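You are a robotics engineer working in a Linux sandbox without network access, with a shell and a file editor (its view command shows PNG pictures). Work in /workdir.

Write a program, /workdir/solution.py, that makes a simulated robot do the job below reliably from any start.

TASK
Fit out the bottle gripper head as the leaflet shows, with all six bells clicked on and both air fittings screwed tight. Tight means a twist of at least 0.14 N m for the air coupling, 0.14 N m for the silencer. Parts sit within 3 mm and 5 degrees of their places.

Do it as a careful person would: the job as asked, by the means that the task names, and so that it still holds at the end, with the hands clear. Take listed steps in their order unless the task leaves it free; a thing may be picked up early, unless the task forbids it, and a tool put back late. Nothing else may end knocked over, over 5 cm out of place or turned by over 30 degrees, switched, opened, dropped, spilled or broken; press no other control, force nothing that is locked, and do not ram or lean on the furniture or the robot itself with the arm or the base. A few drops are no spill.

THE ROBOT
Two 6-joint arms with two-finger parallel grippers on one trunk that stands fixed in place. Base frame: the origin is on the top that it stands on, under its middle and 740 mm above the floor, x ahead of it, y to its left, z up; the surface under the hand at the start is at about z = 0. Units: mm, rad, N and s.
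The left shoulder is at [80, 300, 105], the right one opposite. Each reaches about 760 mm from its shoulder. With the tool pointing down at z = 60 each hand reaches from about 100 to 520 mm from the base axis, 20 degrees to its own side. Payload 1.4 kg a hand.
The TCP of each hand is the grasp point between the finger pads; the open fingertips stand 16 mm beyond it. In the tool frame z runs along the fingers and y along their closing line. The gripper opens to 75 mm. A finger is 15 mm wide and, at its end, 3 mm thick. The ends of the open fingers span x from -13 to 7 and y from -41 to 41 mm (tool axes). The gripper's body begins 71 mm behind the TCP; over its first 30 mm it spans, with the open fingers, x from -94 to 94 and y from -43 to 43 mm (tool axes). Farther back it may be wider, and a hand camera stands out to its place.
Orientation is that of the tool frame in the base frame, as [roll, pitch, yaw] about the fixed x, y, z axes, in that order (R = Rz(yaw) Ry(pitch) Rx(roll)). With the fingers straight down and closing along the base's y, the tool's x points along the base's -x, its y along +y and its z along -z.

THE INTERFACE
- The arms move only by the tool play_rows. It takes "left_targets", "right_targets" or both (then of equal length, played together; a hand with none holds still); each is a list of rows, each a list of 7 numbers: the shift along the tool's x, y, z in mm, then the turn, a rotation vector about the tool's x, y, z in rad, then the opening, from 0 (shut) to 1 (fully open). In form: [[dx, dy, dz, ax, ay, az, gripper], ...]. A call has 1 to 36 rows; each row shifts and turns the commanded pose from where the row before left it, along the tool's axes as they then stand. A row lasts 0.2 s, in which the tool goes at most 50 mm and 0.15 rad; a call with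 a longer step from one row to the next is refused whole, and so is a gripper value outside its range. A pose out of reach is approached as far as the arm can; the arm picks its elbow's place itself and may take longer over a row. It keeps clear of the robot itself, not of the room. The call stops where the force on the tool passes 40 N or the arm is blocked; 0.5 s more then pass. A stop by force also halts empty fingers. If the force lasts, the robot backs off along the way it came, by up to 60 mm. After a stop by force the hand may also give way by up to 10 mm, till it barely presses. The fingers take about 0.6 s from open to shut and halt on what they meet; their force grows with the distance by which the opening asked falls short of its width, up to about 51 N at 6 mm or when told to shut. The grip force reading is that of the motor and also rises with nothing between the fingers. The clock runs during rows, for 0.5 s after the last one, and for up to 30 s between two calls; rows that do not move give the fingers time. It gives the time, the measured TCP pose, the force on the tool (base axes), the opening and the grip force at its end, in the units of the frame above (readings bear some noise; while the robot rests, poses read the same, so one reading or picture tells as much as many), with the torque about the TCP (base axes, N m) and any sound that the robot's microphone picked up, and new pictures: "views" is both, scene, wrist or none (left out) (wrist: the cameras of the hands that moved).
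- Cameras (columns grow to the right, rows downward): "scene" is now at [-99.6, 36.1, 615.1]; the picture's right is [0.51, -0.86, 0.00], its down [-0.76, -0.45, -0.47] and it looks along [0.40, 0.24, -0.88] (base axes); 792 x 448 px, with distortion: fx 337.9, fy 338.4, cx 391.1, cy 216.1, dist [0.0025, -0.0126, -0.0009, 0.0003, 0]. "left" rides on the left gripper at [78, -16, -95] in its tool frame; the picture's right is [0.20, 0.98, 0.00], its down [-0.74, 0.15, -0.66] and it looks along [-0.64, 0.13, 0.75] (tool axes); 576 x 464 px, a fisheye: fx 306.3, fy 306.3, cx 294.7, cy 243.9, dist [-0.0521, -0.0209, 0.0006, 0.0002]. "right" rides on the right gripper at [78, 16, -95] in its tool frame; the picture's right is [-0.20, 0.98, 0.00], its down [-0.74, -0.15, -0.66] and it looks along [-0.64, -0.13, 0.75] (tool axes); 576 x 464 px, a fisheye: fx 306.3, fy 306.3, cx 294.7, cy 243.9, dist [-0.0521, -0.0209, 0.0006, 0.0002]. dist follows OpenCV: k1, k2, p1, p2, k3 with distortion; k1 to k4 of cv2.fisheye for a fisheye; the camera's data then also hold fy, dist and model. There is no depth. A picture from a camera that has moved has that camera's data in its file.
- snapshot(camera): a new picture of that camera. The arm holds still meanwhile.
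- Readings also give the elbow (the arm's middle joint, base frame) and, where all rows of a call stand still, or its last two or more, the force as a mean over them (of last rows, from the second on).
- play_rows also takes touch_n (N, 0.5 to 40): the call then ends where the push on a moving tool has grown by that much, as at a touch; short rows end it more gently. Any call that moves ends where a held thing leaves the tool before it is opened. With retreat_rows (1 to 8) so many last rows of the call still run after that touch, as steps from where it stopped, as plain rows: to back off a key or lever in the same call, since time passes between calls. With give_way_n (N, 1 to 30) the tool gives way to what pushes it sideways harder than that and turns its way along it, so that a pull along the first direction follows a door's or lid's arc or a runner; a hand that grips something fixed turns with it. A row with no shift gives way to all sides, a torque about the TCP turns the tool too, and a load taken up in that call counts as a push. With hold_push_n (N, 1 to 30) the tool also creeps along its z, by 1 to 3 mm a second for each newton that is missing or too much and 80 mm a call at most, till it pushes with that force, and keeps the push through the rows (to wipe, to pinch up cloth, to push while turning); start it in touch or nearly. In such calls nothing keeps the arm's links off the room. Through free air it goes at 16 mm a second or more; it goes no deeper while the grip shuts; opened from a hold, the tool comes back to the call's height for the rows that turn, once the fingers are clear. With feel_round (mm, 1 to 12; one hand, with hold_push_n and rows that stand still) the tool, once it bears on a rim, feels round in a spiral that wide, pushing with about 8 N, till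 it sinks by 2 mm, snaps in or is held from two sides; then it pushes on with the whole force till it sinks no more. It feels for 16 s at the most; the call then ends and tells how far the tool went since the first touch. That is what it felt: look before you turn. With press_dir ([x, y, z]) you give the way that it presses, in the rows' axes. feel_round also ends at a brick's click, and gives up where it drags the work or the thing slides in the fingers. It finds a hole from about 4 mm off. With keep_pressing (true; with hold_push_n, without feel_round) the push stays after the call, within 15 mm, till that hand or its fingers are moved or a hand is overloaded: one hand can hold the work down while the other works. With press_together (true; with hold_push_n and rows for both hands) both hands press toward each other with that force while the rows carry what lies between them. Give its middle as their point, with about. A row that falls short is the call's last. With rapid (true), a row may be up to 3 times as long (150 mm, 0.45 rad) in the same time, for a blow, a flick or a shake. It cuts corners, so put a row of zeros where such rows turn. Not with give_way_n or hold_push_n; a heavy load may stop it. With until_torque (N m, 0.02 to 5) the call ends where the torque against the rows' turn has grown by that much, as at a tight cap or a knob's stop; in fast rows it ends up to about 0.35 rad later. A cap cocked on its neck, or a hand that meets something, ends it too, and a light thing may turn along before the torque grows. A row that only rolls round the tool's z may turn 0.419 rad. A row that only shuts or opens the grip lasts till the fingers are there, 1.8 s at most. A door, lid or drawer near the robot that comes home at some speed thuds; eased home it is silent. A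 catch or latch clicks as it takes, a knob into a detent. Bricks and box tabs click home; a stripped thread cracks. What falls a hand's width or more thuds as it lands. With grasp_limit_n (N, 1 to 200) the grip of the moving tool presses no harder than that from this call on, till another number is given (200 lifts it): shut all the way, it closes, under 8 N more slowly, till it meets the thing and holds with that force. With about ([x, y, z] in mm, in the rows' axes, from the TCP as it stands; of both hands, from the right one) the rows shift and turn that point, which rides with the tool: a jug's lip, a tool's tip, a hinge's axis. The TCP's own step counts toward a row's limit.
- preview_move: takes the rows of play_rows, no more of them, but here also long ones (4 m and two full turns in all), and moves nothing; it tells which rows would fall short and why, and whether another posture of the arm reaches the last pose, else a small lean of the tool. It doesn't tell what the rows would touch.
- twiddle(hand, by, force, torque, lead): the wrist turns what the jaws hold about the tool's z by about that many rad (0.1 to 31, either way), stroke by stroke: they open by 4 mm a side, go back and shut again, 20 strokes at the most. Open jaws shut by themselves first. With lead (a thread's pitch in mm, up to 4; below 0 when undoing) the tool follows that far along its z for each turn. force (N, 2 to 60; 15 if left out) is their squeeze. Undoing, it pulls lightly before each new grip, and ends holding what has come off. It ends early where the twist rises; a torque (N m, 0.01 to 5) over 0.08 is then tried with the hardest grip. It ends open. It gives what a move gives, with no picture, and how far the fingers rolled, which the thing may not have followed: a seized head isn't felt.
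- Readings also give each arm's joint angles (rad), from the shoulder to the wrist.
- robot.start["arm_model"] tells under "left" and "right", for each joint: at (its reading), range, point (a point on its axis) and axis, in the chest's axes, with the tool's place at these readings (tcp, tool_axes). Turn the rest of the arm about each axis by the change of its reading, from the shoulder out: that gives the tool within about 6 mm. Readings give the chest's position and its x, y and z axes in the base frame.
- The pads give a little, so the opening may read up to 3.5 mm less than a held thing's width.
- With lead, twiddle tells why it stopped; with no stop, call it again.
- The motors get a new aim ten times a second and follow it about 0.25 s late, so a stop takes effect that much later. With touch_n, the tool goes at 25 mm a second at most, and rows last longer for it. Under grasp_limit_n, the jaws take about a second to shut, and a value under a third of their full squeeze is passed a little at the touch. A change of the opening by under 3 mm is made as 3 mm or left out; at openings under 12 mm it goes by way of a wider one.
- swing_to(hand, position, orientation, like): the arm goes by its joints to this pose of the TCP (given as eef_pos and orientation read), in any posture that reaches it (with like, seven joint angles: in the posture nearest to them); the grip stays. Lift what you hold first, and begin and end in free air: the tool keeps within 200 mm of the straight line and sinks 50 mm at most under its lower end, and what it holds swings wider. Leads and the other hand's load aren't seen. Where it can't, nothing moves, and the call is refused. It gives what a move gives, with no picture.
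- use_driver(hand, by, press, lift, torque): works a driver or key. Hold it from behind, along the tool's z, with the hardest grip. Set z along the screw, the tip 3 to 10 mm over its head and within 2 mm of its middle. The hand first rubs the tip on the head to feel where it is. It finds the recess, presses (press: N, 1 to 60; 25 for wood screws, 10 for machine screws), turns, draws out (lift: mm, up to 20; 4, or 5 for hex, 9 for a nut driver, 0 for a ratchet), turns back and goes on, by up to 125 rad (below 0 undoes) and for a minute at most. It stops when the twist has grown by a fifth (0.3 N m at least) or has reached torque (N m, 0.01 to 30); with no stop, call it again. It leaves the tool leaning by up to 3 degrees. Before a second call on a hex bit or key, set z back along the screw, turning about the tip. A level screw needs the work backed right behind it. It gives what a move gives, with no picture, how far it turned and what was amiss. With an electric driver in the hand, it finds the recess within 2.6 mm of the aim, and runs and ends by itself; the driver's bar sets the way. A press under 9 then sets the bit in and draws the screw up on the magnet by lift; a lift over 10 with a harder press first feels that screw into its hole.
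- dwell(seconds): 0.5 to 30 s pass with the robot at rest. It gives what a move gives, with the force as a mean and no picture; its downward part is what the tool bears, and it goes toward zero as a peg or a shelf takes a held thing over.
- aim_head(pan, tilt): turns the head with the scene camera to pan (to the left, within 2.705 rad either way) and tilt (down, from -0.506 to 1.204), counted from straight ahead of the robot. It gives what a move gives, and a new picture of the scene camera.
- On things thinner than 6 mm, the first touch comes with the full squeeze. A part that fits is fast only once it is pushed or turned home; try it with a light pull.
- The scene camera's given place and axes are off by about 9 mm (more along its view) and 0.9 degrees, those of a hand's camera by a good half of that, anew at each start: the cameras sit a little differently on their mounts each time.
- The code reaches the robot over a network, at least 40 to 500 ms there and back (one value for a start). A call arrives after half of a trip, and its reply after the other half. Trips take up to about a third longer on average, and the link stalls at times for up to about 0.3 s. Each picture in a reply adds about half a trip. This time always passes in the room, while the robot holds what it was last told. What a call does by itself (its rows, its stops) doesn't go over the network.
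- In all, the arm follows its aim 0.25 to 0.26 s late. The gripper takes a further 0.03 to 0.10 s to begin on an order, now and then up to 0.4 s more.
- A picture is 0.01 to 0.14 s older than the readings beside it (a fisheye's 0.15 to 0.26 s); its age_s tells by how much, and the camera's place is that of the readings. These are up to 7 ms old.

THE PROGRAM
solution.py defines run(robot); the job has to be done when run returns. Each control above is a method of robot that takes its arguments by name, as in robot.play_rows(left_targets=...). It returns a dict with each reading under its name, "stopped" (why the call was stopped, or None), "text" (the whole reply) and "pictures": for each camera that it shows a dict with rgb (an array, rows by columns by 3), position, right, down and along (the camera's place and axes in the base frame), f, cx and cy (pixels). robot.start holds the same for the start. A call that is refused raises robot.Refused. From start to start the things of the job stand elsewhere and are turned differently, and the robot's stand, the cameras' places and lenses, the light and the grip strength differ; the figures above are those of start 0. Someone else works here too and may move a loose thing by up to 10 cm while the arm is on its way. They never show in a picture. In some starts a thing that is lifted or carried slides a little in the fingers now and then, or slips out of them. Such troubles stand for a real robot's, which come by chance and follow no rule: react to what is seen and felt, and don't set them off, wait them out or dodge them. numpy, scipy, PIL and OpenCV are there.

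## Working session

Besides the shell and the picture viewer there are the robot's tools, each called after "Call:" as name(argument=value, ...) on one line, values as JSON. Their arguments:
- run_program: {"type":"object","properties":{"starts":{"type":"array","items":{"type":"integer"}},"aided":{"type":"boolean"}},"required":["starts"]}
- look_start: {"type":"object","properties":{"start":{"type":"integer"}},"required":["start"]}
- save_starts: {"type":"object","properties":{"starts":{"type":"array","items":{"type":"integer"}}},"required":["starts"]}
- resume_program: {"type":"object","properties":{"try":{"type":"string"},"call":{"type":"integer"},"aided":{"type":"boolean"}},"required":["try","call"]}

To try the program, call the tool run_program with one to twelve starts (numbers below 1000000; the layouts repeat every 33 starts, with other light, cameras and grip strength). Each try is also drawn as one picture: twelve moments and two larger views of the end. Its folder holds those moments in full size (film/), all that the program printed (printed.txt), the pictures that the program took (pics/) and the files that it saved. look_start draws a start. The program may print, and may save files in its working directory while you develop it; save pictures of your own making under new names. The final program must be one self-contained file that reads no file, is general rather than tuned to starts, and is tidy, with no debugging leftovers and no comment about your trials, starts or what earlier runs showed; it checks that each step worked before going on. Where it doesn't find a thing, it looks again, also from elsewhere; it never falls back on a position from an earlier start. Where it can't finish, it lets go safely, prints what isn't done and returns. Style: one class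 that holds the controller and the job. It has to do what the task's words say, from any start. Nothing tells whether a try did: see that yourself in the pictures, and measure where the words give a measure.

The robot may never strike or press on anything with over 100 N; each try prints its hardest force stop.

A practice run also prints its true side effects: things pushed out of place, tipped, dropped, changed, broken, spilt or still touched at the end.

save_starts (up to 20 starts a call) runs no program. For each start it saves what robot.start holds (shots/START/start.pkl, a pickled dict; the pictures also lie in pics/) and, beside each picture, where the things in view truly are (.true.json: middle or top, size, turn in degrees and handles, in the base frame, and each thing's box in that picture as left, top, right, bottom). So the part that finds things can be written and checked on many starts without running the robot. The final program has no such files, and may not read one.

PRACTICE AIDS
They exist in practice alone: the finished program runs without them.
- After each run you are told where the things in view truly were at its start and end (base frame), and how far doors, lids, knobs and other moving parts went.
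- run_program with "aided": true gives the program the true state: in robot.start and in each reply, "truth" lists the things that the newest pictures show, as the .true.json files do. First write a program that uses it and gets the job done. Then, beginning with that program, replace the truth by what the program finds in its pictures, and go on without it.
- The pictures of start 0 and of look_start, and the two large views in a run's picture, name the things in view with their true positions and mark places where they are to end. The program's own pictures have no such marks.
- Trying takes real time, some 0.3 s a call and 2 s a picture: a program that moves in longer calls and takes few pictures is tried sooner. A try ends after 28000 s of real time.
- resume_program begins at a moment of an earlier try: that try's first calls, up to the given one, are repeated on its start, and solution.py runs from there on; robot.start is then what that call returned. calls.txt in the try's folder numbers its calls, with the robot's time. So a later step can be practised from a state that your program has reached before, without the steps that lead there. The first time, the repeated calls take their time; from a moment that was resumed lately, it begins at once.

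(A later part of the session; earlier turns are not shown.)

View /workdir/v/sheet3.png

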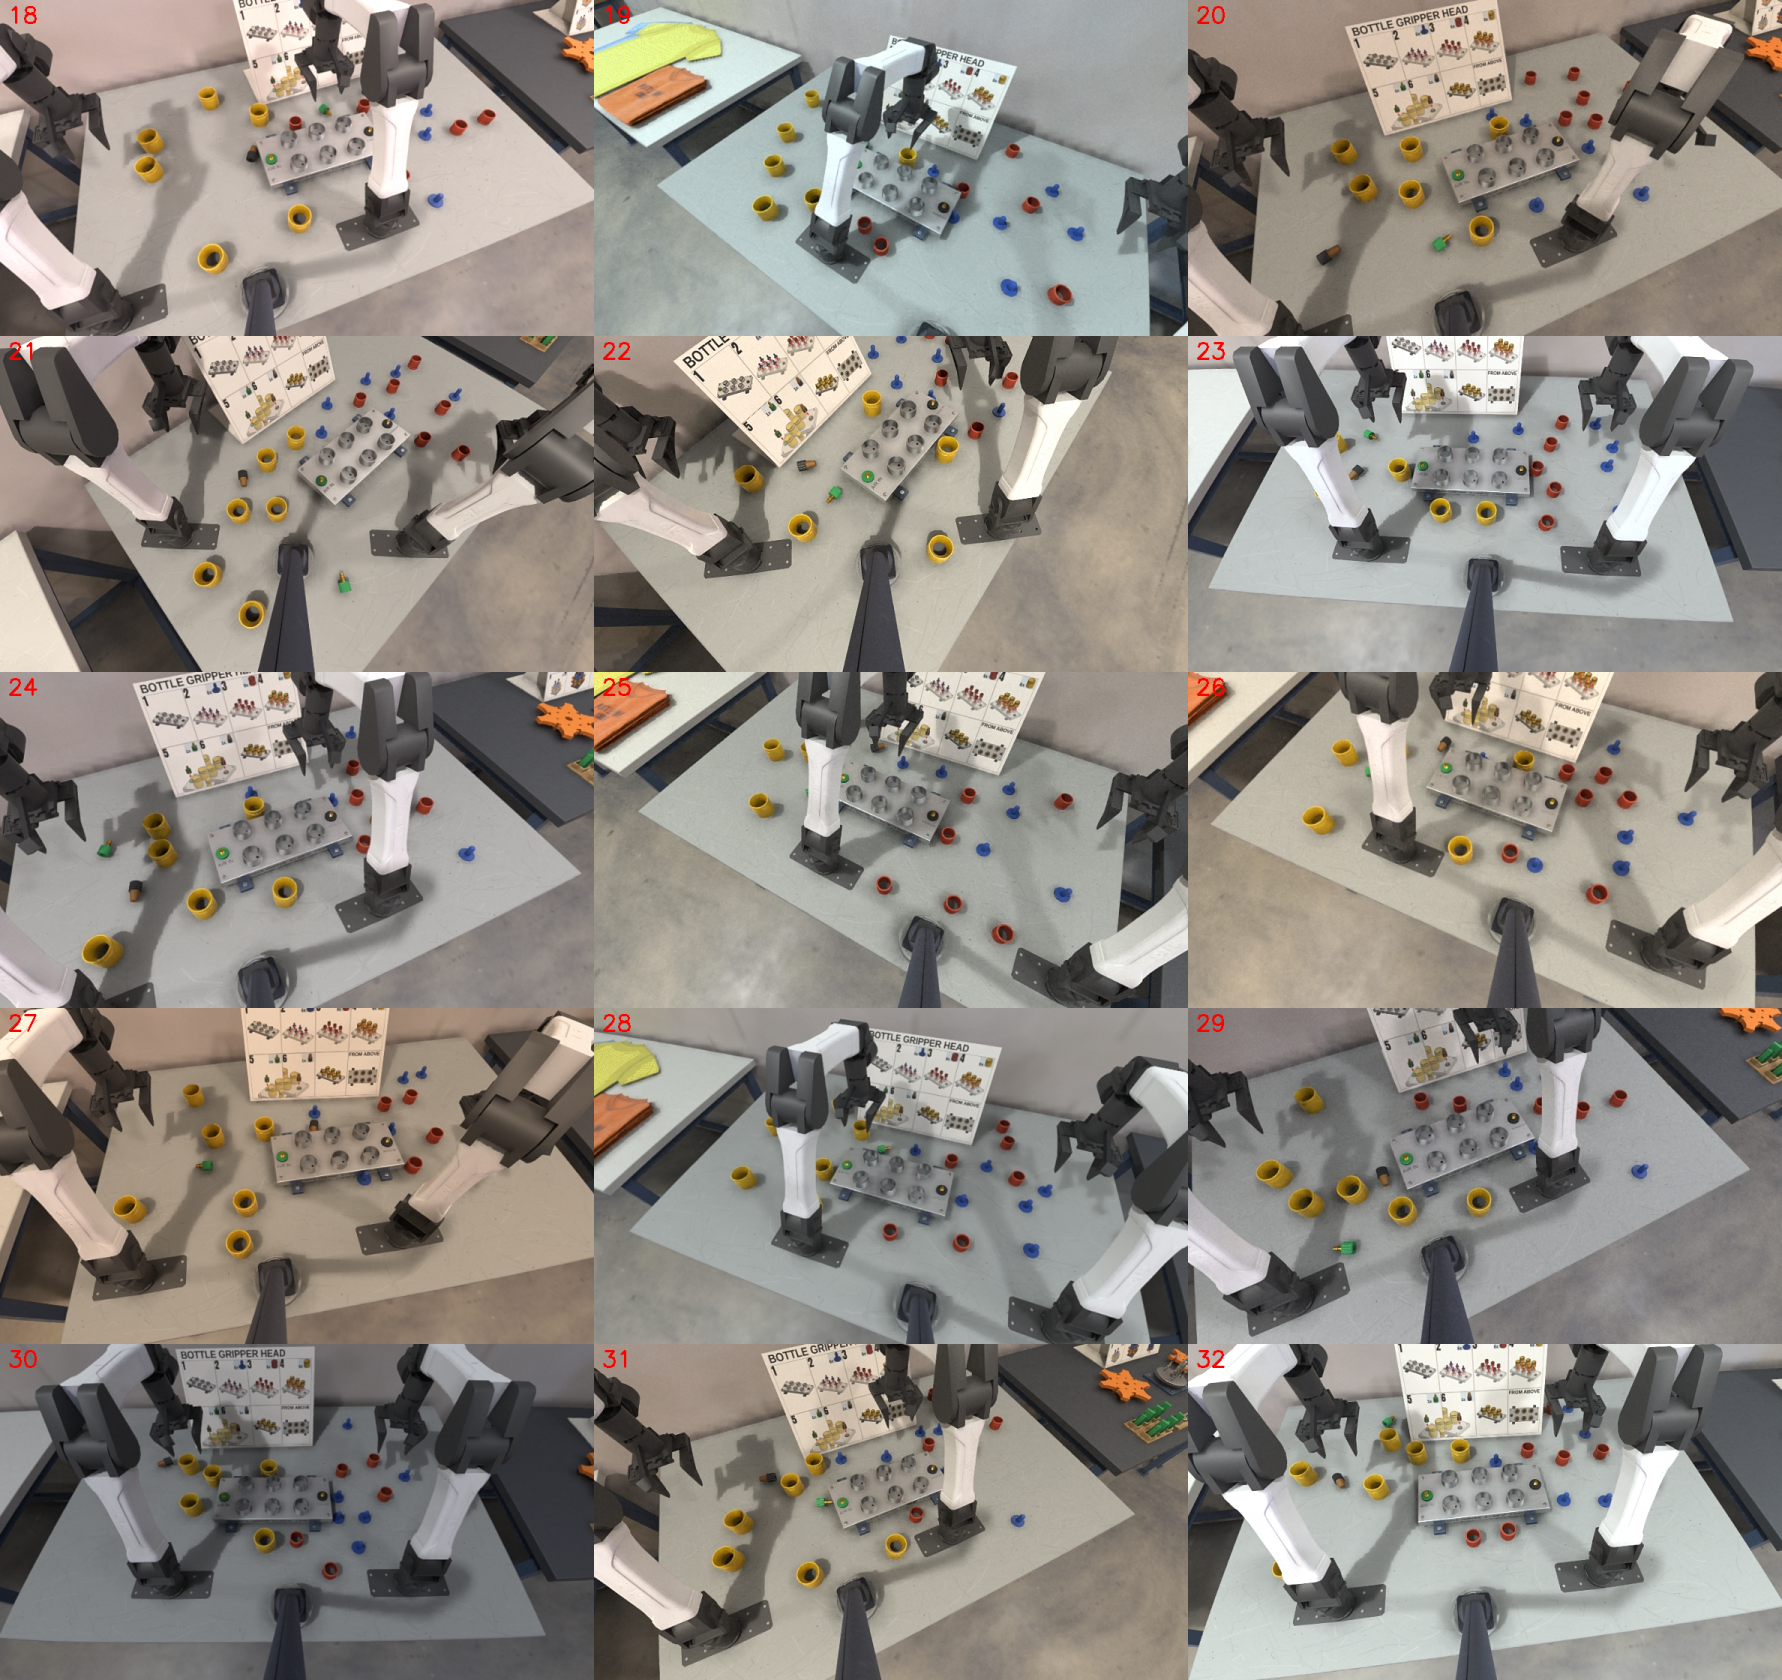

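View /workdir/v/dist.png

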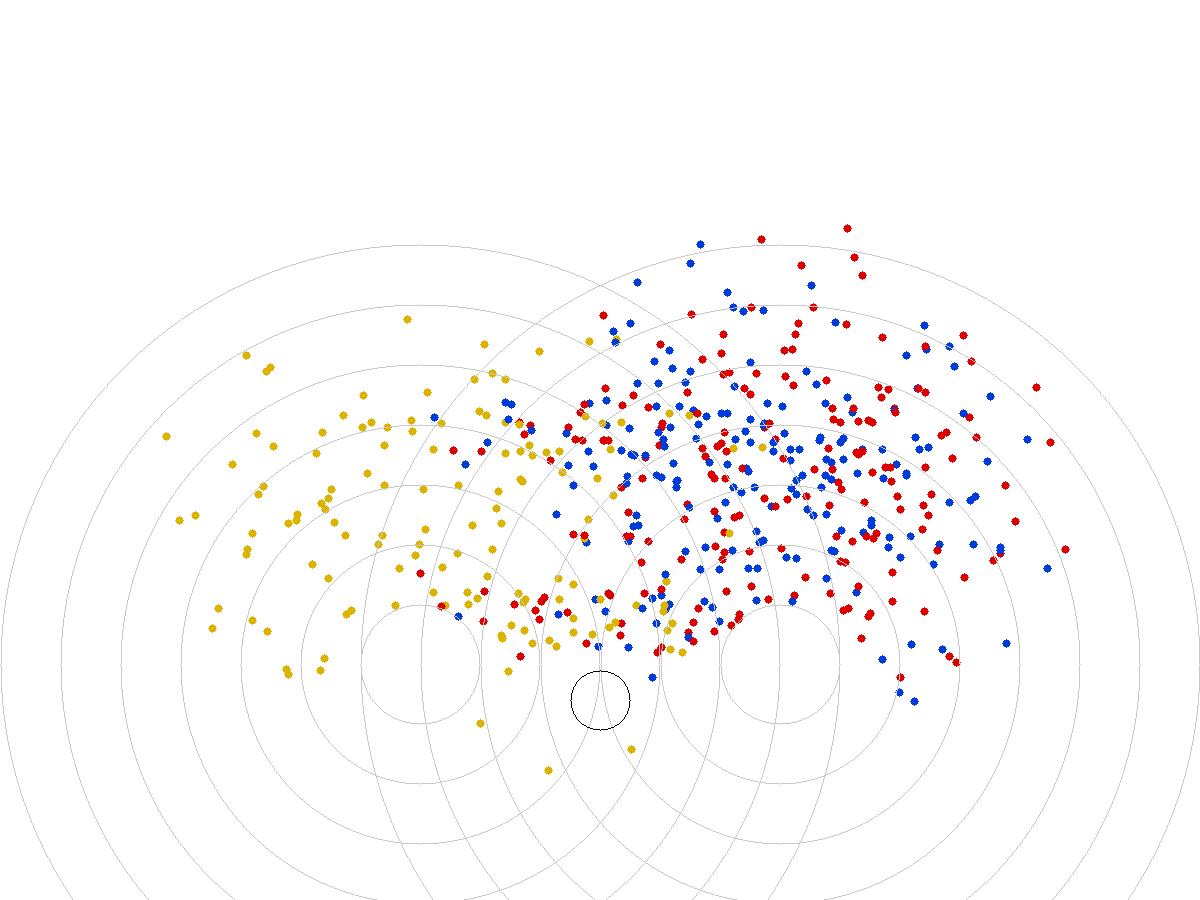

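```bash
cd /workdir; cat > kin.py <<'E'
import numpy as np, pickle
from scipy.spatial.transform import Rotation as Rot
np.set_printoptions(precision=2,suppress=True,linewidth=150)
def rotv(v): return Rot.from_rotvec(v).as_matrix()
def fk(m,q):
    R=np.eye(3); t=np.zeros(3)
    for a,p,d in zip(m['axis'],m['point'],np.array(q)-m['at']):
        a=np.array(a);p=np.array(p); Ri=rotv(a*d)
        t=t+R@(p-Ri@p); R=R@Ri
    return R@np.array(m['tcp'])+t+[0,0,105], R@np.array(m['tool_axes']).T
if __name__=='__main__':
  for i in (0,1,2,7,21):
    s=pickle.load(open(f'shots/{i}/start.pkl','rb'))
    for h in ('left','right'):
        m=s['arm_model'][h]
        p,R=fk(m,[0,0,0,np.pi/2,np.pi/2,np.pi/2,0]); print(i,h,p,R.ravel())
E
python3 kin.py; python3 - <<'E'
import pickle,cv2,numpy as np
s=pickle.load(open('/workdir/shots/5/start.pkl','rb'))
p=s['pictures']['scene']
def ray(u,v,z):
    d=p['right']*(u-p['cx'])/p['f']+p['down']*(v-p['cy'])/p['f']+p['along']
    return p['position']+d*(z-p['position'][2])/d[2]
print(ray(1066-792,1064-896,5),ray(1233-792,1066-896,5))
print([ray(u-792,v-896,50).round() for u,v in[(1087,1132),(1221,1130),(1075,1165),(1237,1162),(1078,1104),(1229,1103)]])
s=pickle.load(open('/workdir/shots/11/start.pkl','rb'))
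im=s['pictures']['scene']['rgb'][:,:,::-1]
cv2.imwrite('/workdir/v/a.png',cv2.resize(im[0:310,160:520],None,fx=4,fy=4,interpolation=cv2.INTER_CUBIC))
E
```

```text
0 left [281.05 299.98 188.69] [-1. -0.  0. -0.  1.  0. -0.  0. -1.]
0 right [ 281.   -300.    188.76] [-1.  0.  0.  0.  1. -0.  0. -0. -1.]
1 left [280.93 299.98 188.72] [-1.  0. -0.  0.  1.  0.  0.  0. -1.]
1 right [ 280.96 -299.99  188.69] [-1.  0. -0.  0.  1.  0.  0. -0. -1.]
2 left [281.02 300.11 188.73] [-1. -0. -0. -0.  1.  0.  0.  0. -1.]
2 right [ 281.03 -300.02  188.76] [-1. -0. -0. -0.  1. -0.  0. -0. -1.]
7 left [281.   300.01 188.69] [-1.  0.  0.  0.  1. -0. -0.  0. -1.]
7 right [ 280.91 -299.98  188.77] [-1.  0. -0.  0.  1.  0.  0.  0. -1.]
21 left [280.99 300.03 188.75] [-1. -0.  0. -0.  1.  0. -0.  0. -1.]
21 right [ 280.96 -299.97  188.78] [-1.  0.  0. -0.  1. -0. -0.  0. -1.]
[556.07329548 299.16712536   5.        ] [ 532.77469326 -160.6033538     5.        ]
[array([300., 193.,  50.]), array([296., -98.,  50.]), array([221., 206.,  50.]), array([ 217., -122.,   50.]), array([378., 225.,  50.]), array([ 369., -125.,   50.])]
```

View /workdir/v/a.png

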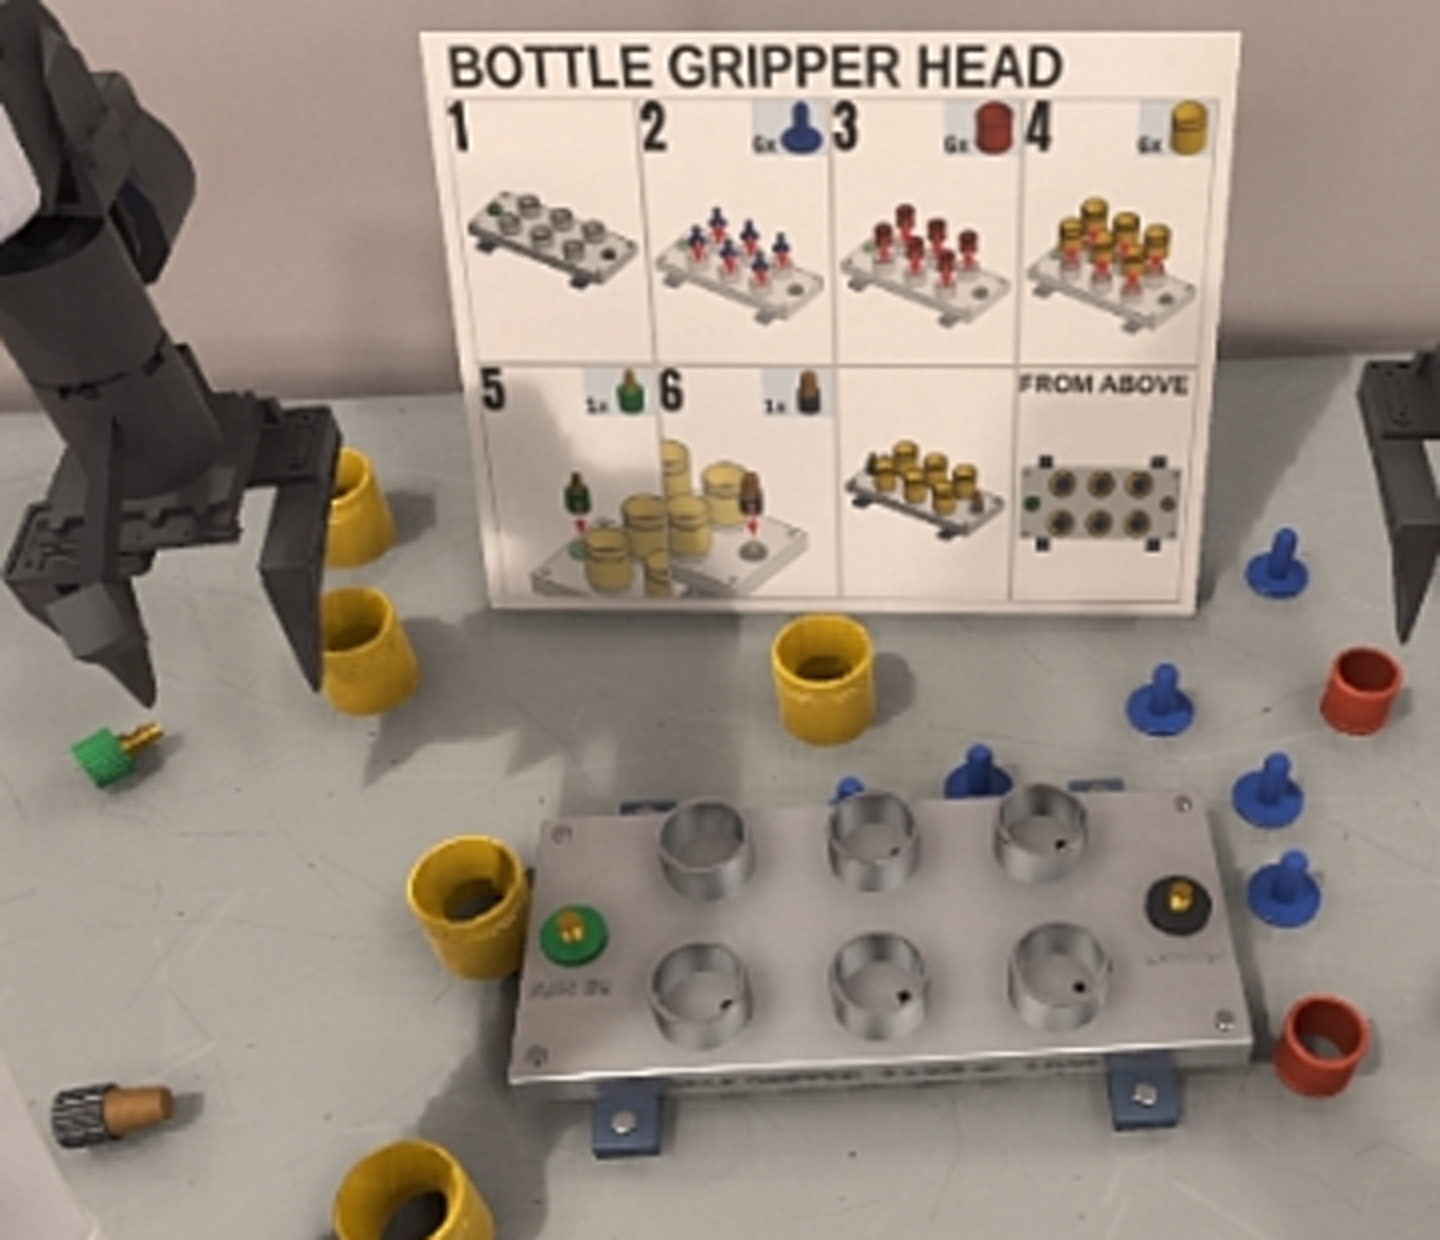

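```bash
cd /workdir; cat > lib0.py <<'E'
import numpy as np, pickle, cv2
from scipy.spatial.transform import Rotation as Rot
np.set_printoptions(precision=2,suppress=True,linewidth=170)
SIDE={'left':1,'right':-1}
LO=np.array([-2.583,-1.536,0.035,-1.536,0.035,-2.059]); HI=np.array([3.019,2.059,3.054,1.536,3.107,2.059])
def rotv(v): return Rot.from_rotvec(v).as_matrix()
def vec(R): return Rot.from_matrix(R).as_rotvec()
def Rx(a): c,s=np.cos(a),np.sin(a); return np.array([[1,0,0],[0,c,-s],[0,s,c]])
def Ry(a): c,s=np.cos(a),np.sin(a); return np.array([[c,0,s],[0,1,0],[-s,0,c]])
def Rz(a): c,s=np.cos(a),np.sin(a); return np.array([[c,-s,0],[s,c,0],[0,0,1]])
def wrap(a): return (a+np.pi)%(2*np.pi)-np.pi
def fk(h,q):
    s=SIDE[h]
    R=Rz(-s*q[0]); p=np.array([60,300*s,105.])+R@[20,0,0]
    R=R@Ry(q[1]); p=p+R@[0,0,264]
    R=R@Ry(q[2]); p=p+R@[-60,0,245]
    R=R@Ry(q[3]); p=p+R@[0,0,74]
    R=R@Rx(-s*(q[4]-np.pi/2))@Rz(-s*q[5])
    return p+R@[44,0,166.3],R
def ik(h,p,R):
    s=SIDE[h]
    w=p-R@[44,0,166.3]-[60,300*s,105.]
    th=np.arctan2(w[1],w[0]); A=Rz(-th)@R
    b=-np.arcsin(np.clip(A[1,2],-1,1)); psi=np.arctan2(A[0,2],A[2,2])%(2*np.pi)
    C=(Ry(psi)@Rx(b)).T@A; roll=np.arctan2(C[1,0],C[0,0])
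    r=np.hypot(w[0],w[1])-20-74*np.sin(psi); z=w[2]-74*np.cos(psi)
    L2=np.hypot(245,60); c=(r*r+z*z-264**2-L2**2)/(2*264*L2)
    if abs(c)>=1: return None
    e=np.arccos(c); q2=np.arctan2(r,z)-np.arctan2(L2*np.sin(e),264+L2*np.cos(e)); q3=e+np.arctan2(60,245)
    return np.array([-s*th,q2,q3,psi-q2-q3,np.pi/2-s*b,-s*roll])
def margin(h,p,R):
    q=ik(h,p,R)
    return -1 if q is None else min((q-LO).min(),(HI-q).min())
def tool(yaw,lean=0,side=0): return Rz(yaw)@Ry(np.pi-lean)@Rx(side)
class Dev:
    def __init__(s,robot):
        s.r=robot; s.last=robot.start; s.log=[]
        s.cmd={h:s.pose(h) for h in SIDE}; s.g={h:s.last[h+'_width']/75 for h in SIDE}
    def pose(s,h): return np.array(s.last[h+'_eef_pos']),Rot.from_euler('xyz',s.last[h+'_orientation']).as_matrix()
    def q(s,h): return np.delete(s.last[h+'_joint angles'],2)
    def rows(s,h,rows,**k):
        s.last=s.r.play_rows(**{h+'_targets':[[float(x) for x in r] for r in rows]},**k)
        p,R=s.cmd[h]
        for r in rows: p=p+R@r[:3]; R=R@rotv(r[3:6])
        s.cmd[h]=(p,R); s.g[h]=rows[-1][6]
        if s.last['stopped']: print('STOPPED',s.last['stopped'])
        return s.last
    def go(s,h,p1,R1,g=None,step=30,rest=1,**k):
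        p0,R0=s.cmd[h]; g=min(1,s.g[h]) if g is None else g; p1=np.array(p1,float)
        v=vec(R0.T@R1); n=int(max(1,np.ceil(np.linalg.norm(p1-p0)/step),np.ceil(np.linalg.norm(v)/.13)))
        rows=[list((R0@rotv(v*i/n)).T@(p1-p0)/n)+list(v/n)+[g] for i in range(n)]+[[0]*6+[g]]*rest
        while len(rows)>36: s.rows(h,rows[:36]); rows=rows[36:]
        return s.rows(h,rows,**k)
    def rep(s,h,tag=''):
        p,R=s.pose(h); pc,Rc=s.cmd[h]
        print(tag,h,'t',s.last['time'],'p',p,'err',p-pc,np.degrees(vec(R@Rc.T)),'F',s.last[h+'_wrist_force'],'T',s.last[h+'_torque'],'w',s.last[h+'_width'],s.last[h+'_finger_force'],'q',s.q(h))
    def shot(s,h,tag=''):
        r=s.r.snapshot(camera=h)
        s.log.append(dict(tag=tag,cam=h,read={k:v for k,v in s.last.items() if k not in('pictures',)},pic=r['pictures'][h],truth=r.get('truth'),cmd=dict(s.cmd)))
        return r['pictures'][h]
    def save(s): pickle.dump(s.log,open('log.pkl','wb'))
E
python3 - <<'E'
import sys; sys.path.insert(0,'/workdir')
from lib0 import *
import kin
s=pickle.load(open('/workdir/shots/1/start.pkl','rb'))
rng=np.random.default_rng(0)
for h in SIDE:
  for i in range(4):
    q=np.array([0,.4,1.3,1.2,1.57,0])+rng.normal(size=6)*.4
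    p,R=fk(h,q); p2,R2=kin.fk(s['arm_model'][h],np.insert(q,2,0))
    print(p-p2,abs(R-R2).max(),ik(h,p,R)-q)
for z in (20,60,100,140,180,220):
    print(z,[ (lambda a:(a[0],a[-1]) if a else None)([r for r in range(50,800,5) if margin('left',np.array([60+r,300,z]),tool(0,np.radians(l)))>0.03]) for l in (-30,-15,0,10,20,30,45,60)])
E
cat > e1.py <<'E'
def run(robot):
    d=Dev(robot); h='left'
    for i in range(2):
        d.rows(h,[[0]*6+[1]]*2); d.rep(h,'zero')
    print(d.last['text'])
    d.go(h,[330,200,170],tool(-0.5,0.25)); d.rep(h); d.shot(h)
    for i in range(2):
        d.rows(h,[[0]*6+[1]]*2); d.rep(h,'zero')
    d.go(h,[330,130,150],tool(-0.6,0.2)); d.rep(h); d.shot(h)
    for k in range(6):
        p,R=d.cmd[h]; d.go(h,p+[0,-1,0],R); d.rep(h,'1mm')
    for k in range(8):
        p,R=d.cmd[h]; d.go(h,p+[0,1,0],R); d.rep(h,'-1mm')
    for k in range(6):
        p,R=d.cmd[h]; d.go(h,p+[0,0,-2],R); d.rep(h,'-2z')
    for k in range(8):
        p,R=d.cmd[h]; d.go(h,p+[0,0,2],R); d.rep(h,'+2z')
    for g in (.75,.5,.25,0):
        d.rows(h,[[0]*6+[g]]*4); d.rep(h,'g'); d.shot(h)
    d.go(h,[330,130,220],tool(-0.6,0.5),g=1); d.rep(h); d.shot(h)
    d.go(h,[470,150,230],tool(-0.2,0.8)); d.rep(h); d.shot(h)
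    d.go(h,[470,30,230],tool(-0.3,0.8)); d.rep(h); d.shot(h)
    print(robot.snapshot(camera='scene')['text'])
    d.go(h,[330,30,200],tool(-0.8,0.4)); d.rep(h); d.shot(h)
    d.shot('scene')
    d.save()
E
cat lib0.py e1.py > solution.py
```

```text
[ 0.06  0.01 -0.05] 7.872148394216794e-05 [ 0. -0.  0. -0.  0.  0.]
[ 0.02 -0.02 -0.04] 9.351908478760773e-05 [-0.  0. -0.  0.  0. -0.]
[ 0.03  0.02 -0.03] 0.0001011137275667151 [ 0. -0.  0. -0.  0.  0.]
[ 0.01  0.02 -0.06] 4.6141399403537564e-05 [-0. -0.  0.  0.  0. -0.]
[-0.03 -0.01  0.02] 0.00012943796852288303 [-0.  0. -0.  0.  0. -0.]
[ 0.01 -0.01  0.03] 9.077756511055579e-05 [0. 0. 0. 0. 0. 0.]
[ 0.   -0.05 -0.05] 0.00013126540622189226 [-0.  0.  0. -0.  0. -0.]
[0.02 0.01 0.09] 0.000125439041992359 [0. 0. 0. 0. 0. 0.]
20 [(50, 285), (50, 375), (50, 460), (50, 505), (50, 550), (60, 595), (130, 660), (265, 715)]
60 [(50, 230), (50, 340), (50, 440), (50, 490), (50, 535), (50, 580), (110, 650), (180, 705)]
100 [None, (55, 280), (50, 405), (50, 470), (50, 520), (50, 565), (90, 635), (155, 695)]
140 [None, None, (100, 350), (80, 435), (65, 495), (55, 545), (90, 615), (125, 680)]
180 [None, None, None, (135, 375), (100, 460), (75, 515), (90, 595), (125, 665)]
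220 [None, None, None, None, (150, 405), (105, 485), (90, 565), (125, 640)]
```

Call:
run_program(starts=[5], aided=true)

```text
start 5: the program ran to its end; ended at 56 s after 54 calls; force stops 0; side effects: none; picture: runs/004_start5/film.png
truly, at the start (base frame, mm): centring pin middle [217.0, -167.0, 18.0], turned -124.0 degrees; rubber sleeve middle [171.0, 92.0, 17.0], turned -107.0 degrees; centring pin middle [457.0, -11.0, 18.0], turned 122.0 degrees; rubber sleeve middle [330.0, -441.0, 17.0], turned 121.0 degrees; centring pin middle [342.0, -328.0, 18.0], turned -24.0 degrees; rubber sleeve middle [654.0, -252.0, 17.0], turned -176.0 degrees; centring pin middle [354.0, -222.0, 18.0], turned -21.0 degrees; rubber sleeve middle [248.0, -249.0, 17.0], turned 153.0 degrees; centring pin middle [445.0, -307.0, 18.0], turned -124.0 degrees; rubber sleeve middle [478.0, -163.0, 17.0], turned -95.0 degrees; centring pin middle [364.0, -128.0, 18.0], turned -150.0 degrees; rubber sleeve middle [468.0, -389.0, 17.0], turned 96.0 degrees; guide bell middle [463.0, 381.0, 25.0], turned -48.0 degrees; guide bell middle [95.0, 112.0, 25.0], turned 81.0 degrees; guide bell middle [274.0, 424.0, 25.0], turned -103.0 degrees; guide bell middle [424.0, 118.0, 25.0], turned 129.0 degrees
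truly, at the end (base frame, mm): centring pin middle [217.0, -167.0, 18.0], turned -124.0 degrees; rubber sleeve middle [171.0, 92.0, 17.0], turned -107.0 degrees; centring pin middle [457.0, -11.0, 18.0], turned 122.0 degrees; rubber sleeve middle [330.0, -441.0, 17.0], turned 121.0 degrees; centring pin middle [342.0, -328.0, 18.0], turned -24.0 degrees; rubber sleeve middle [654.0, -252.0, 17.0], turned -176.0 degrees; centring pin middle [354.0, -222.0, 18.0], turned -21.0 degrees; rubber sleeve middle [248.0, -249.0, 17.0], turned 153.0 degrees; centring pin middle [445.0, -307.0, 18.0], turned -124.0 degrees; rubber sleeve middle [478.0, -163.0, 17.0], turned -95.0 degrees; centring pin middle [364.0, -128.0, 18.0], turned -150.0 degrees; rubber sleeve middle [468.0, -389.0, 17.0], turned 96.0 degrees; guide bell middle [463.0, 381.0, 25.0], turned -48.0 degrees; guide bell middle [95.0, 112.0, 25.0], turned 81.0 degrees; guide bell middle [424.0, 118.0, 25.0], turned 129.0 degrees; guide bell middle [191.0, 359.0, 25.0], turned -4.0 degrees
rr [ 0.3  0.2 -0.6] [-0.11  0.    0.18] F [-1.0, -0.3, 1.0] T [-0.01, -0.02, 0.02] w 75.0 0.1 q [ 0.56  0.16  1.57  1.21  1.56 -0.04]
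+2z left t 33.7 p [330.  131.9 143.6] err [-0.  -0.1 -0.4] [-0.11  0.    0.06] F [0.0, 0.0, 0.6] T [0.0, -0.01, -0.03] w 75.0 0.1 q [ 0.56  0.16  1.56  1.22  1.56 -0.04]
+2z left t 34.8 p [329.3 132.3 145.2] err [-0.7  0.3 -0.8] [-0.04  0.1   0.06] F [-0.6, 0.5, 0.0] T [-0.01, -0.02, -0.02] w 75.0 0.1 q [ 0.56  0.16  1.56  1.23  1.56 -0.04]
+2z left t 35.9 p [328.7 132.  146.7] err [-1.3 -0.  -1.3] [-0.04  0.1  -0.05] F [0.7, 0.1, -0.3] T [-0.01, 0.01, -0.02] w 75.0 0.1 q [ 0.56  0.16  1.55  1.23  1.56 -0.04]
+2z left t 37.0 p [329.2 131.4 149.8] err [-0.8 -0.6 -0.2] [-0.14 -0.04 -0.05] F [-1.0, 1.0, -1.5] T [-0.02, 0.0, 0.01] w 75.0 0.1 q [ 0.56  0.16  1.54  1.24  1.56 -0.04]
+2z left t 38.2 p [329.8 131.2 151.8] err [-0.2 -0.8 -0.2] [-0.14 -0.04 -0.05] F [-0.8, 1.1, -2.1] T [0.01, 0.0, 0.0] w 75.0 0.1 q [ 0.56  0.16  1.53  1.25  1.56 -0.04]
+2z left t 39.3 p [329.9 131.3 154.4] err [-0.1 -0.7  0.4] [-0.14 -0.04 -0.05] F [-1.5, 1.6, -0.6] T [-0.03, 0.02, 0.05] w 75.0 0.0 q [ 0.56  0.16  1.51  1.26  1.56 -0.04]
g left t 41.0 p [330.1 131.8 154.1] err [ 0.1 -0.2  0.1] [-0.14 -0.04  0.06] F [1.0, -0.4, 0.1] T [0.0, 0.02, -0.02] w 56.0 0.0 q [ 0.56  0.16  1.52  1.26  1.56 -0.04]
g left t 43.0 p [330.  131.8 154.1] err [-0.  -0.2  0.1] [-0.14 -0.04  0.06] F [0.5, -0.5, 0.9] T [-0.04, 0.02, -0.01] w 38.0 0.1 q [ 0.56  0.16  1.52  1.26  1.56 -0.04]
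g left t 45.0 p [330.  131.7 154.1] err [-0.  -0.3  0.1] [-0.14 -0.04  0.06] F [0.1, 0.7, 0.0] T [0.0, 0.0, 0.02] w 19.0 0.0 q [ 0.56  0.16  1.52  1.26  1.56 -0.04]
g left t 47.0 p [330.  131.7 154.1] err [-0.  -0.3  0.1] [-0.14 -0.04  0.06] F [0.3, 0.1, 0.8] T [-0.03, 0.02, -0.01] w 0.0 41.8 q [ 0.56  0.16  1.52  1.26  1.56 -0.04]
 left t 48.8 p [329.6 131.1 217.3] err [-0.4  1.1 -2.7] [0.26 0.24 0.12] F [1.8, -1.1, 1.6] T [0.06, 0.0, -0.04] w 75.0 0.0 q [ 0.56 -0.06  1.54  1.16  1.55 -0.04]
 left t 51.0 p [467.  151.3 227.8] err [-3.   1.3 -2.2] [-0.12  0.14 -0.3 ] F [-1.6, -0.5, -0.2] T [0.02, 0.02, -0.02] w 75.0 0.2 q [0.39 0.11 1.46 0.78 1.7  0.13]
 left t 53.0 p [469.1  30.7 230.7] err [-0.9  0.7  0.7] [ 0.01 -0.06 -0.41] F [-2.6, 2.8, -0.8] T [-0.03, 0.01, 0.01] w 75.0 0.2 q [0.64 0.36 1.13 0.88 1.81 0.24]
taken
 left t 55.5 p [332.5  29.5 201.7] err [ 2.5 -0.5  1.7] [ 0.13 -0.14  0.62] F [0.8, -1.7, -0.1] T [0.01, -0.02, -0.01] w 75.0 0.1 q [ 0.78  0.28  1.21  1.26  1.57 -0.01]
```

```bash
cd /workdir; ls runs/004_start5 runs/004_start5/pics; head -45 runs/004_start5/printed.txt | cut -c1-170; cat > mont.py <<'E'
import sys,cv2,numpy as np,glob
def mont(files,cols,out,scale=1):
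    ims=[cv2.imread(f) if isinstance(f,str) else f for f in files]
    H=max(i.shape[0] for i in ims);W=max(i.shape[1] for i in ims)
    o=[]
    for f,i in zip(files,ims):
        z=np.zeros((H,W,3),np.uint8); z[:i.shape[0],:i.shape[1]]=i
        if isinstance(f,str): cv2.putText(z,f.split('/')[-1][:-4],(3,14),0,.5,(0,255,255),1)
        o.append(z)
    while len(o)%cols:o.append(o[0]*0)
    m=np.vstack([np.hstack(o[k:k+cols]) for k in range(0,len(o),cols)])
    if scale!=1: m=cv2.resize(m,None,fx=scale,fy=scale,interpolation=cv2.INTER_AREA if scale<1 else cv2.INTER_CUBIC)
    cv2.imwrite(out,m)
if __name__=='__main__':
    mont(sys.argv[3:],int(sys.argv[1]),'/workdir/v/a.png',float(sys.argv[2]))
E
python3 mont.py 3 1 $(ls runs/004_start5/pics/*left.png | tail -n +2| head -9)
```

```text
runs/004_start5:
calls.txt
film
film.png
log.pkl
pics
printed.txt
solution.py

runs/004_start5/pics:
000_left.json
000_left.png
000_right.json
000_right.png
000_scene.json
000_scene.png
004_left.json
004_left.png
009_left.json
009_left.png
045_left.json
045_left.png
047_left.json
047_left.png
050_left.json
050_left.png
052_left.json
052_left.png
054_left.json
054_left.png
057_left.json
057_left.png
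059_left.json
059_left.png
060_scene.json
060_scene.png
062_left.json
062_left.png
063_scene.json
063_scene.png
zero left t 1.0 p [398.2 297.2 133.2] err [ 0.  -0.1  0.1] [0. 0. 0.] F [-0.4, -0.1, 0.7] T [-0.01, 0.0, 0.02] w 75.0 0.1 q [0.   0.43 1.26 1.44 1.57 0.01]
zero left t 2.1 p [398.2 297.2 133.2] err [ 0.  -0.1  0.1] [0. 0. 0.] F [1.1, -0.3, 0.7] T [-0.01, 0.0, 0.02] w 75.0 0.1 q [0.   0.43 1.26 1.44 1.57 0.01]
time: 2.1
left_eef_pos: [398.2, 297.2, 133.2]
left_orientation: [-3.136, 0.004, -3.136]
left_wrist_force: [1.1, -0.3, 0.7]
left_mean force: [-0.1, -0.03, -0.1]
left_torque: [-0.01, 0.0, 0.02]
left_width: 75.0
left_finger_force: 0.1
left_joint angles: [0.003, 0.435, 0.0, 1.26, 1.443, 1.566, 0.01]
left_elbow: [191.1, 299.1, 345.3]
right_eef_pos: [399.4, -297.2, 131.1]
right_orientation: [3.136, 0.005, 3.135]
right_wrist_force: [-0.3, 0.5, 0.7]
right_mean force: [-0.18, -0.11, 0.02]
right_torque: [-0.01, 0.03, -0.01]
right_width: 75.0
right_finger_force: 0.0
right_joint angles: [0.003, 0.435, 0.0, 1.269, 1.433, 1.566, 0.01]
right_elbow: [190.9, -299.0, 344.8]
left joints allow a turn about the tool's z of: [2.094, -2.094]
chest position: [0.1, 0.1, 104.9]
chest axes: [[1.0, 0.0, 0.0], [0.0, 1.0, 0.0], [0.0, 0.0, 1.0]]
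head pan, tilt: [-0.033, 0.934]
 left t 4.0 p [331.1 201.7 168.7] err [ 1.1  1.7 -1.3] [-0.01  0.4   0.37] F [1.8, -0.6, 1.9] T [-0.02, -0.01, 0.03] w 75.0 0.0 q [ 0.35  0.02  1.62  1.26  1.53 -0.14]
zero left t 5.4 p [331.  201.6 168.6] err [ 1.   1.6 -1.4] [-0.01  0.4   0.37] F [1.1, -1.2, 1.0] T [-0.02, -0.02, 0.05] w 75.0 0.0 q [ 0.35  0.02  1.62  1.26  1.53 -0.14
zero left t 6.5 p [331.  201.6 168.6] err [ 1.   1.6 -1.4] [-0.01  0.4   0.37] F [0.9, -0.5, 1.3] T [0.01, 0.01, 0.0] w 75.0 0.1 q [ 0.35  0.02  1.62  1.26  1.53 -0.14]
 left t 8.0 p [329.2 132.8 149.7] err [-0.8  2.8 -0.3] [-0.1   0.21 -0.36] F [-1.0, 1.1, -1.4] T [-0.02, 0.0, -0.03] w 75.0 0.1 q [ 0.56  0.16  1.54  1.25  1.56 -0.05]
1mm left t 9.3 p [329.9 131.4 149.9] err [-0.1  2.4 -0.1] [-0.13  0.16 -0.36] F [-1.7, 1.1, -0.7] T [-0.04, 0.02, -0.01] w 75.0 0.0 q [ 0.56  0.17  1.53  1.25  1.56 -0.05
1mm left t 10.4 p [329.4 130.  149.8] err [-0.6  2.  -0.2] [-0.13  0.16 -0.36] F [-1.0, 0.3, -1.5] T [-0.03, -0.01, 0.01] w 75.0 0.0 q [ 0.56  0.17  1.53  1.25  1.56 -0.0
1mm left t 11.6 p [329.6 128.8 149.8] err [-0.4  1.8 -0.2] [-0.13  0.16 -0.36] F [-2.1, 1.4, 0.1] T [-0.02, 0.02, 0.0] w 75.0 0.0 q [ 0.56  0.17  1.53  1.25  1.56 -0.04]
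1mm left t 12.7 p [330.6 127.2 151. ] err [0.6 1.2 1. ] [-0.23  0.02 -0.36] F [-0.7, 0.7, -1.3] T [-0.02, -0.01, 0.01] w 75.0 0.1 q [ 0.57  0.17  1.52  1.25  1.56 -0.04]
1mm left t 13.8 p [329.9 125.6 150.2] err [-0.1  0.6  0.2] [-0.2   0.07 -0.36] F [-1.1, 0.8, -0.2] T [-0.02, 0.0, 0.01] w 75.0 0.0 q [ 0.57  0.18  1.52  1.25  1.56 -0.03]
1mm left t 14.9 p [329.5 124.6 149.4] err [-0.5  0.6 -0.6] [-0.07  0.26 -0.36] F [-0.7, 0.7, -0.6] T [0.0, 0.01, 0.01] w 75.0 0.0 q [ 0.58  0.18  1.52  1.25  1.56 -0.03]
-1mm left t 16.0 p [329.8 125.1 149.5] err [-0.2  0.1 -0.5] [-0.07  0.26 -0.3 ] F [0.8, -0.6, -0.1] T [-0.01, -0.02, 0.01] w 75.0 0.0 q [ 0.57  0.18  1.52  1.25  1.56 -0.
-1mm left t 17.2 p [330.4 126.2 149.4] err [ 0.4  0.2 -0.6] [-0.07  0.26 -0.07] F [1.3, -1.4, 0.3] T [0.0, 0.02, -0.06] w 75.0 0.0 q [ 0.57  0.18  1.52  1.25  1.56 -0.03]
-1mm left t 18.3 p [329.8 127.4 149.2] err [-0.2  0.4 -0.8] [-0.    0.35 -0.07] F [2.3, -1.0, 1.9] T [0.01, -0.01, 0.0] w 75.0 0.1 q [ 0.57  0.17  1.52  1.25  1.56 -0.03]
-1mm left t 19.4 p [329.4 128.6 149.4] err [-0.6  0.6 -0.6] [-0.04  0.3   0.15] F [0.6, -0.9, 0.2] T [-0.03, -0.01, 0.0] w 75.0 0.0 q [ 0.56  0.17  1.53  1.25  1.56 -0.03
-1mm left t 20.5 p [329.4 128.7 149.5] err [-0.6 -0.3 -0.5] [-0.04  0.3   0.15] F [1.3, -0.5, 0.1] T [0.01, 0.04, -0.01] w 75.0 0.0 q [ 0.56  0.17  1.53  1.25  1.56 -0.03
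-1mm left t 21.6 p [329.4 130.1 149. ] err [-0.6  0.1 -1. ] [0.03 0.4  0.15] F [1.3, -0.7, 1.0] T [0.03, 0.03, 0.01] w 75.0 0.1 q [ 0.56  0.17  1.53  1.25  1.56 -0.03]
-1mm left t 22.7 p [328.9 131.  148.9] err [-1.1 -0.  -1.1] [0.12 0.33 0.18] F [1.2, -0.5, 0.4] T [-0.05, 0.01, 0.03] w 75.0 0.1 q [ 0.56  0.17  1.53  1.25  1.56 -0.04]
-1mm left t 23.8 p [328.7 131.8 149.2] err [-1.3 -0.2 -0.8] [0.06 0.24 0.18] F [0.9, -1.1, 1.1] T [0.03, 0.0, 0.04] w 75.0 0.1 q [ 0.56  0.16  1.54  1.25  1.56 -0.04]
-2z left t 24.9 p [328.7 132.5 147.8] err [-1.3  0.5 -0.2] [0.12 0.33 0.18] F [1.6, -0.9, 0.6] T [0.01, -0.02, 0.01] w 75.0 0.0 q [ 0.56  0.16  1.54  1.24  1.56 -0.04]
-2z left t 26.0 p [328.9 132.4 146.1] err [-1.1  0.4  0.1] [0.06 0.24 0.18] F [0.8, -0.5, 0.2] T [-0.02, -0.03, 0.03] w 75.0 0.0 q [ 0.56  0.16  1.55  1.23  1.56 -0.04]
```

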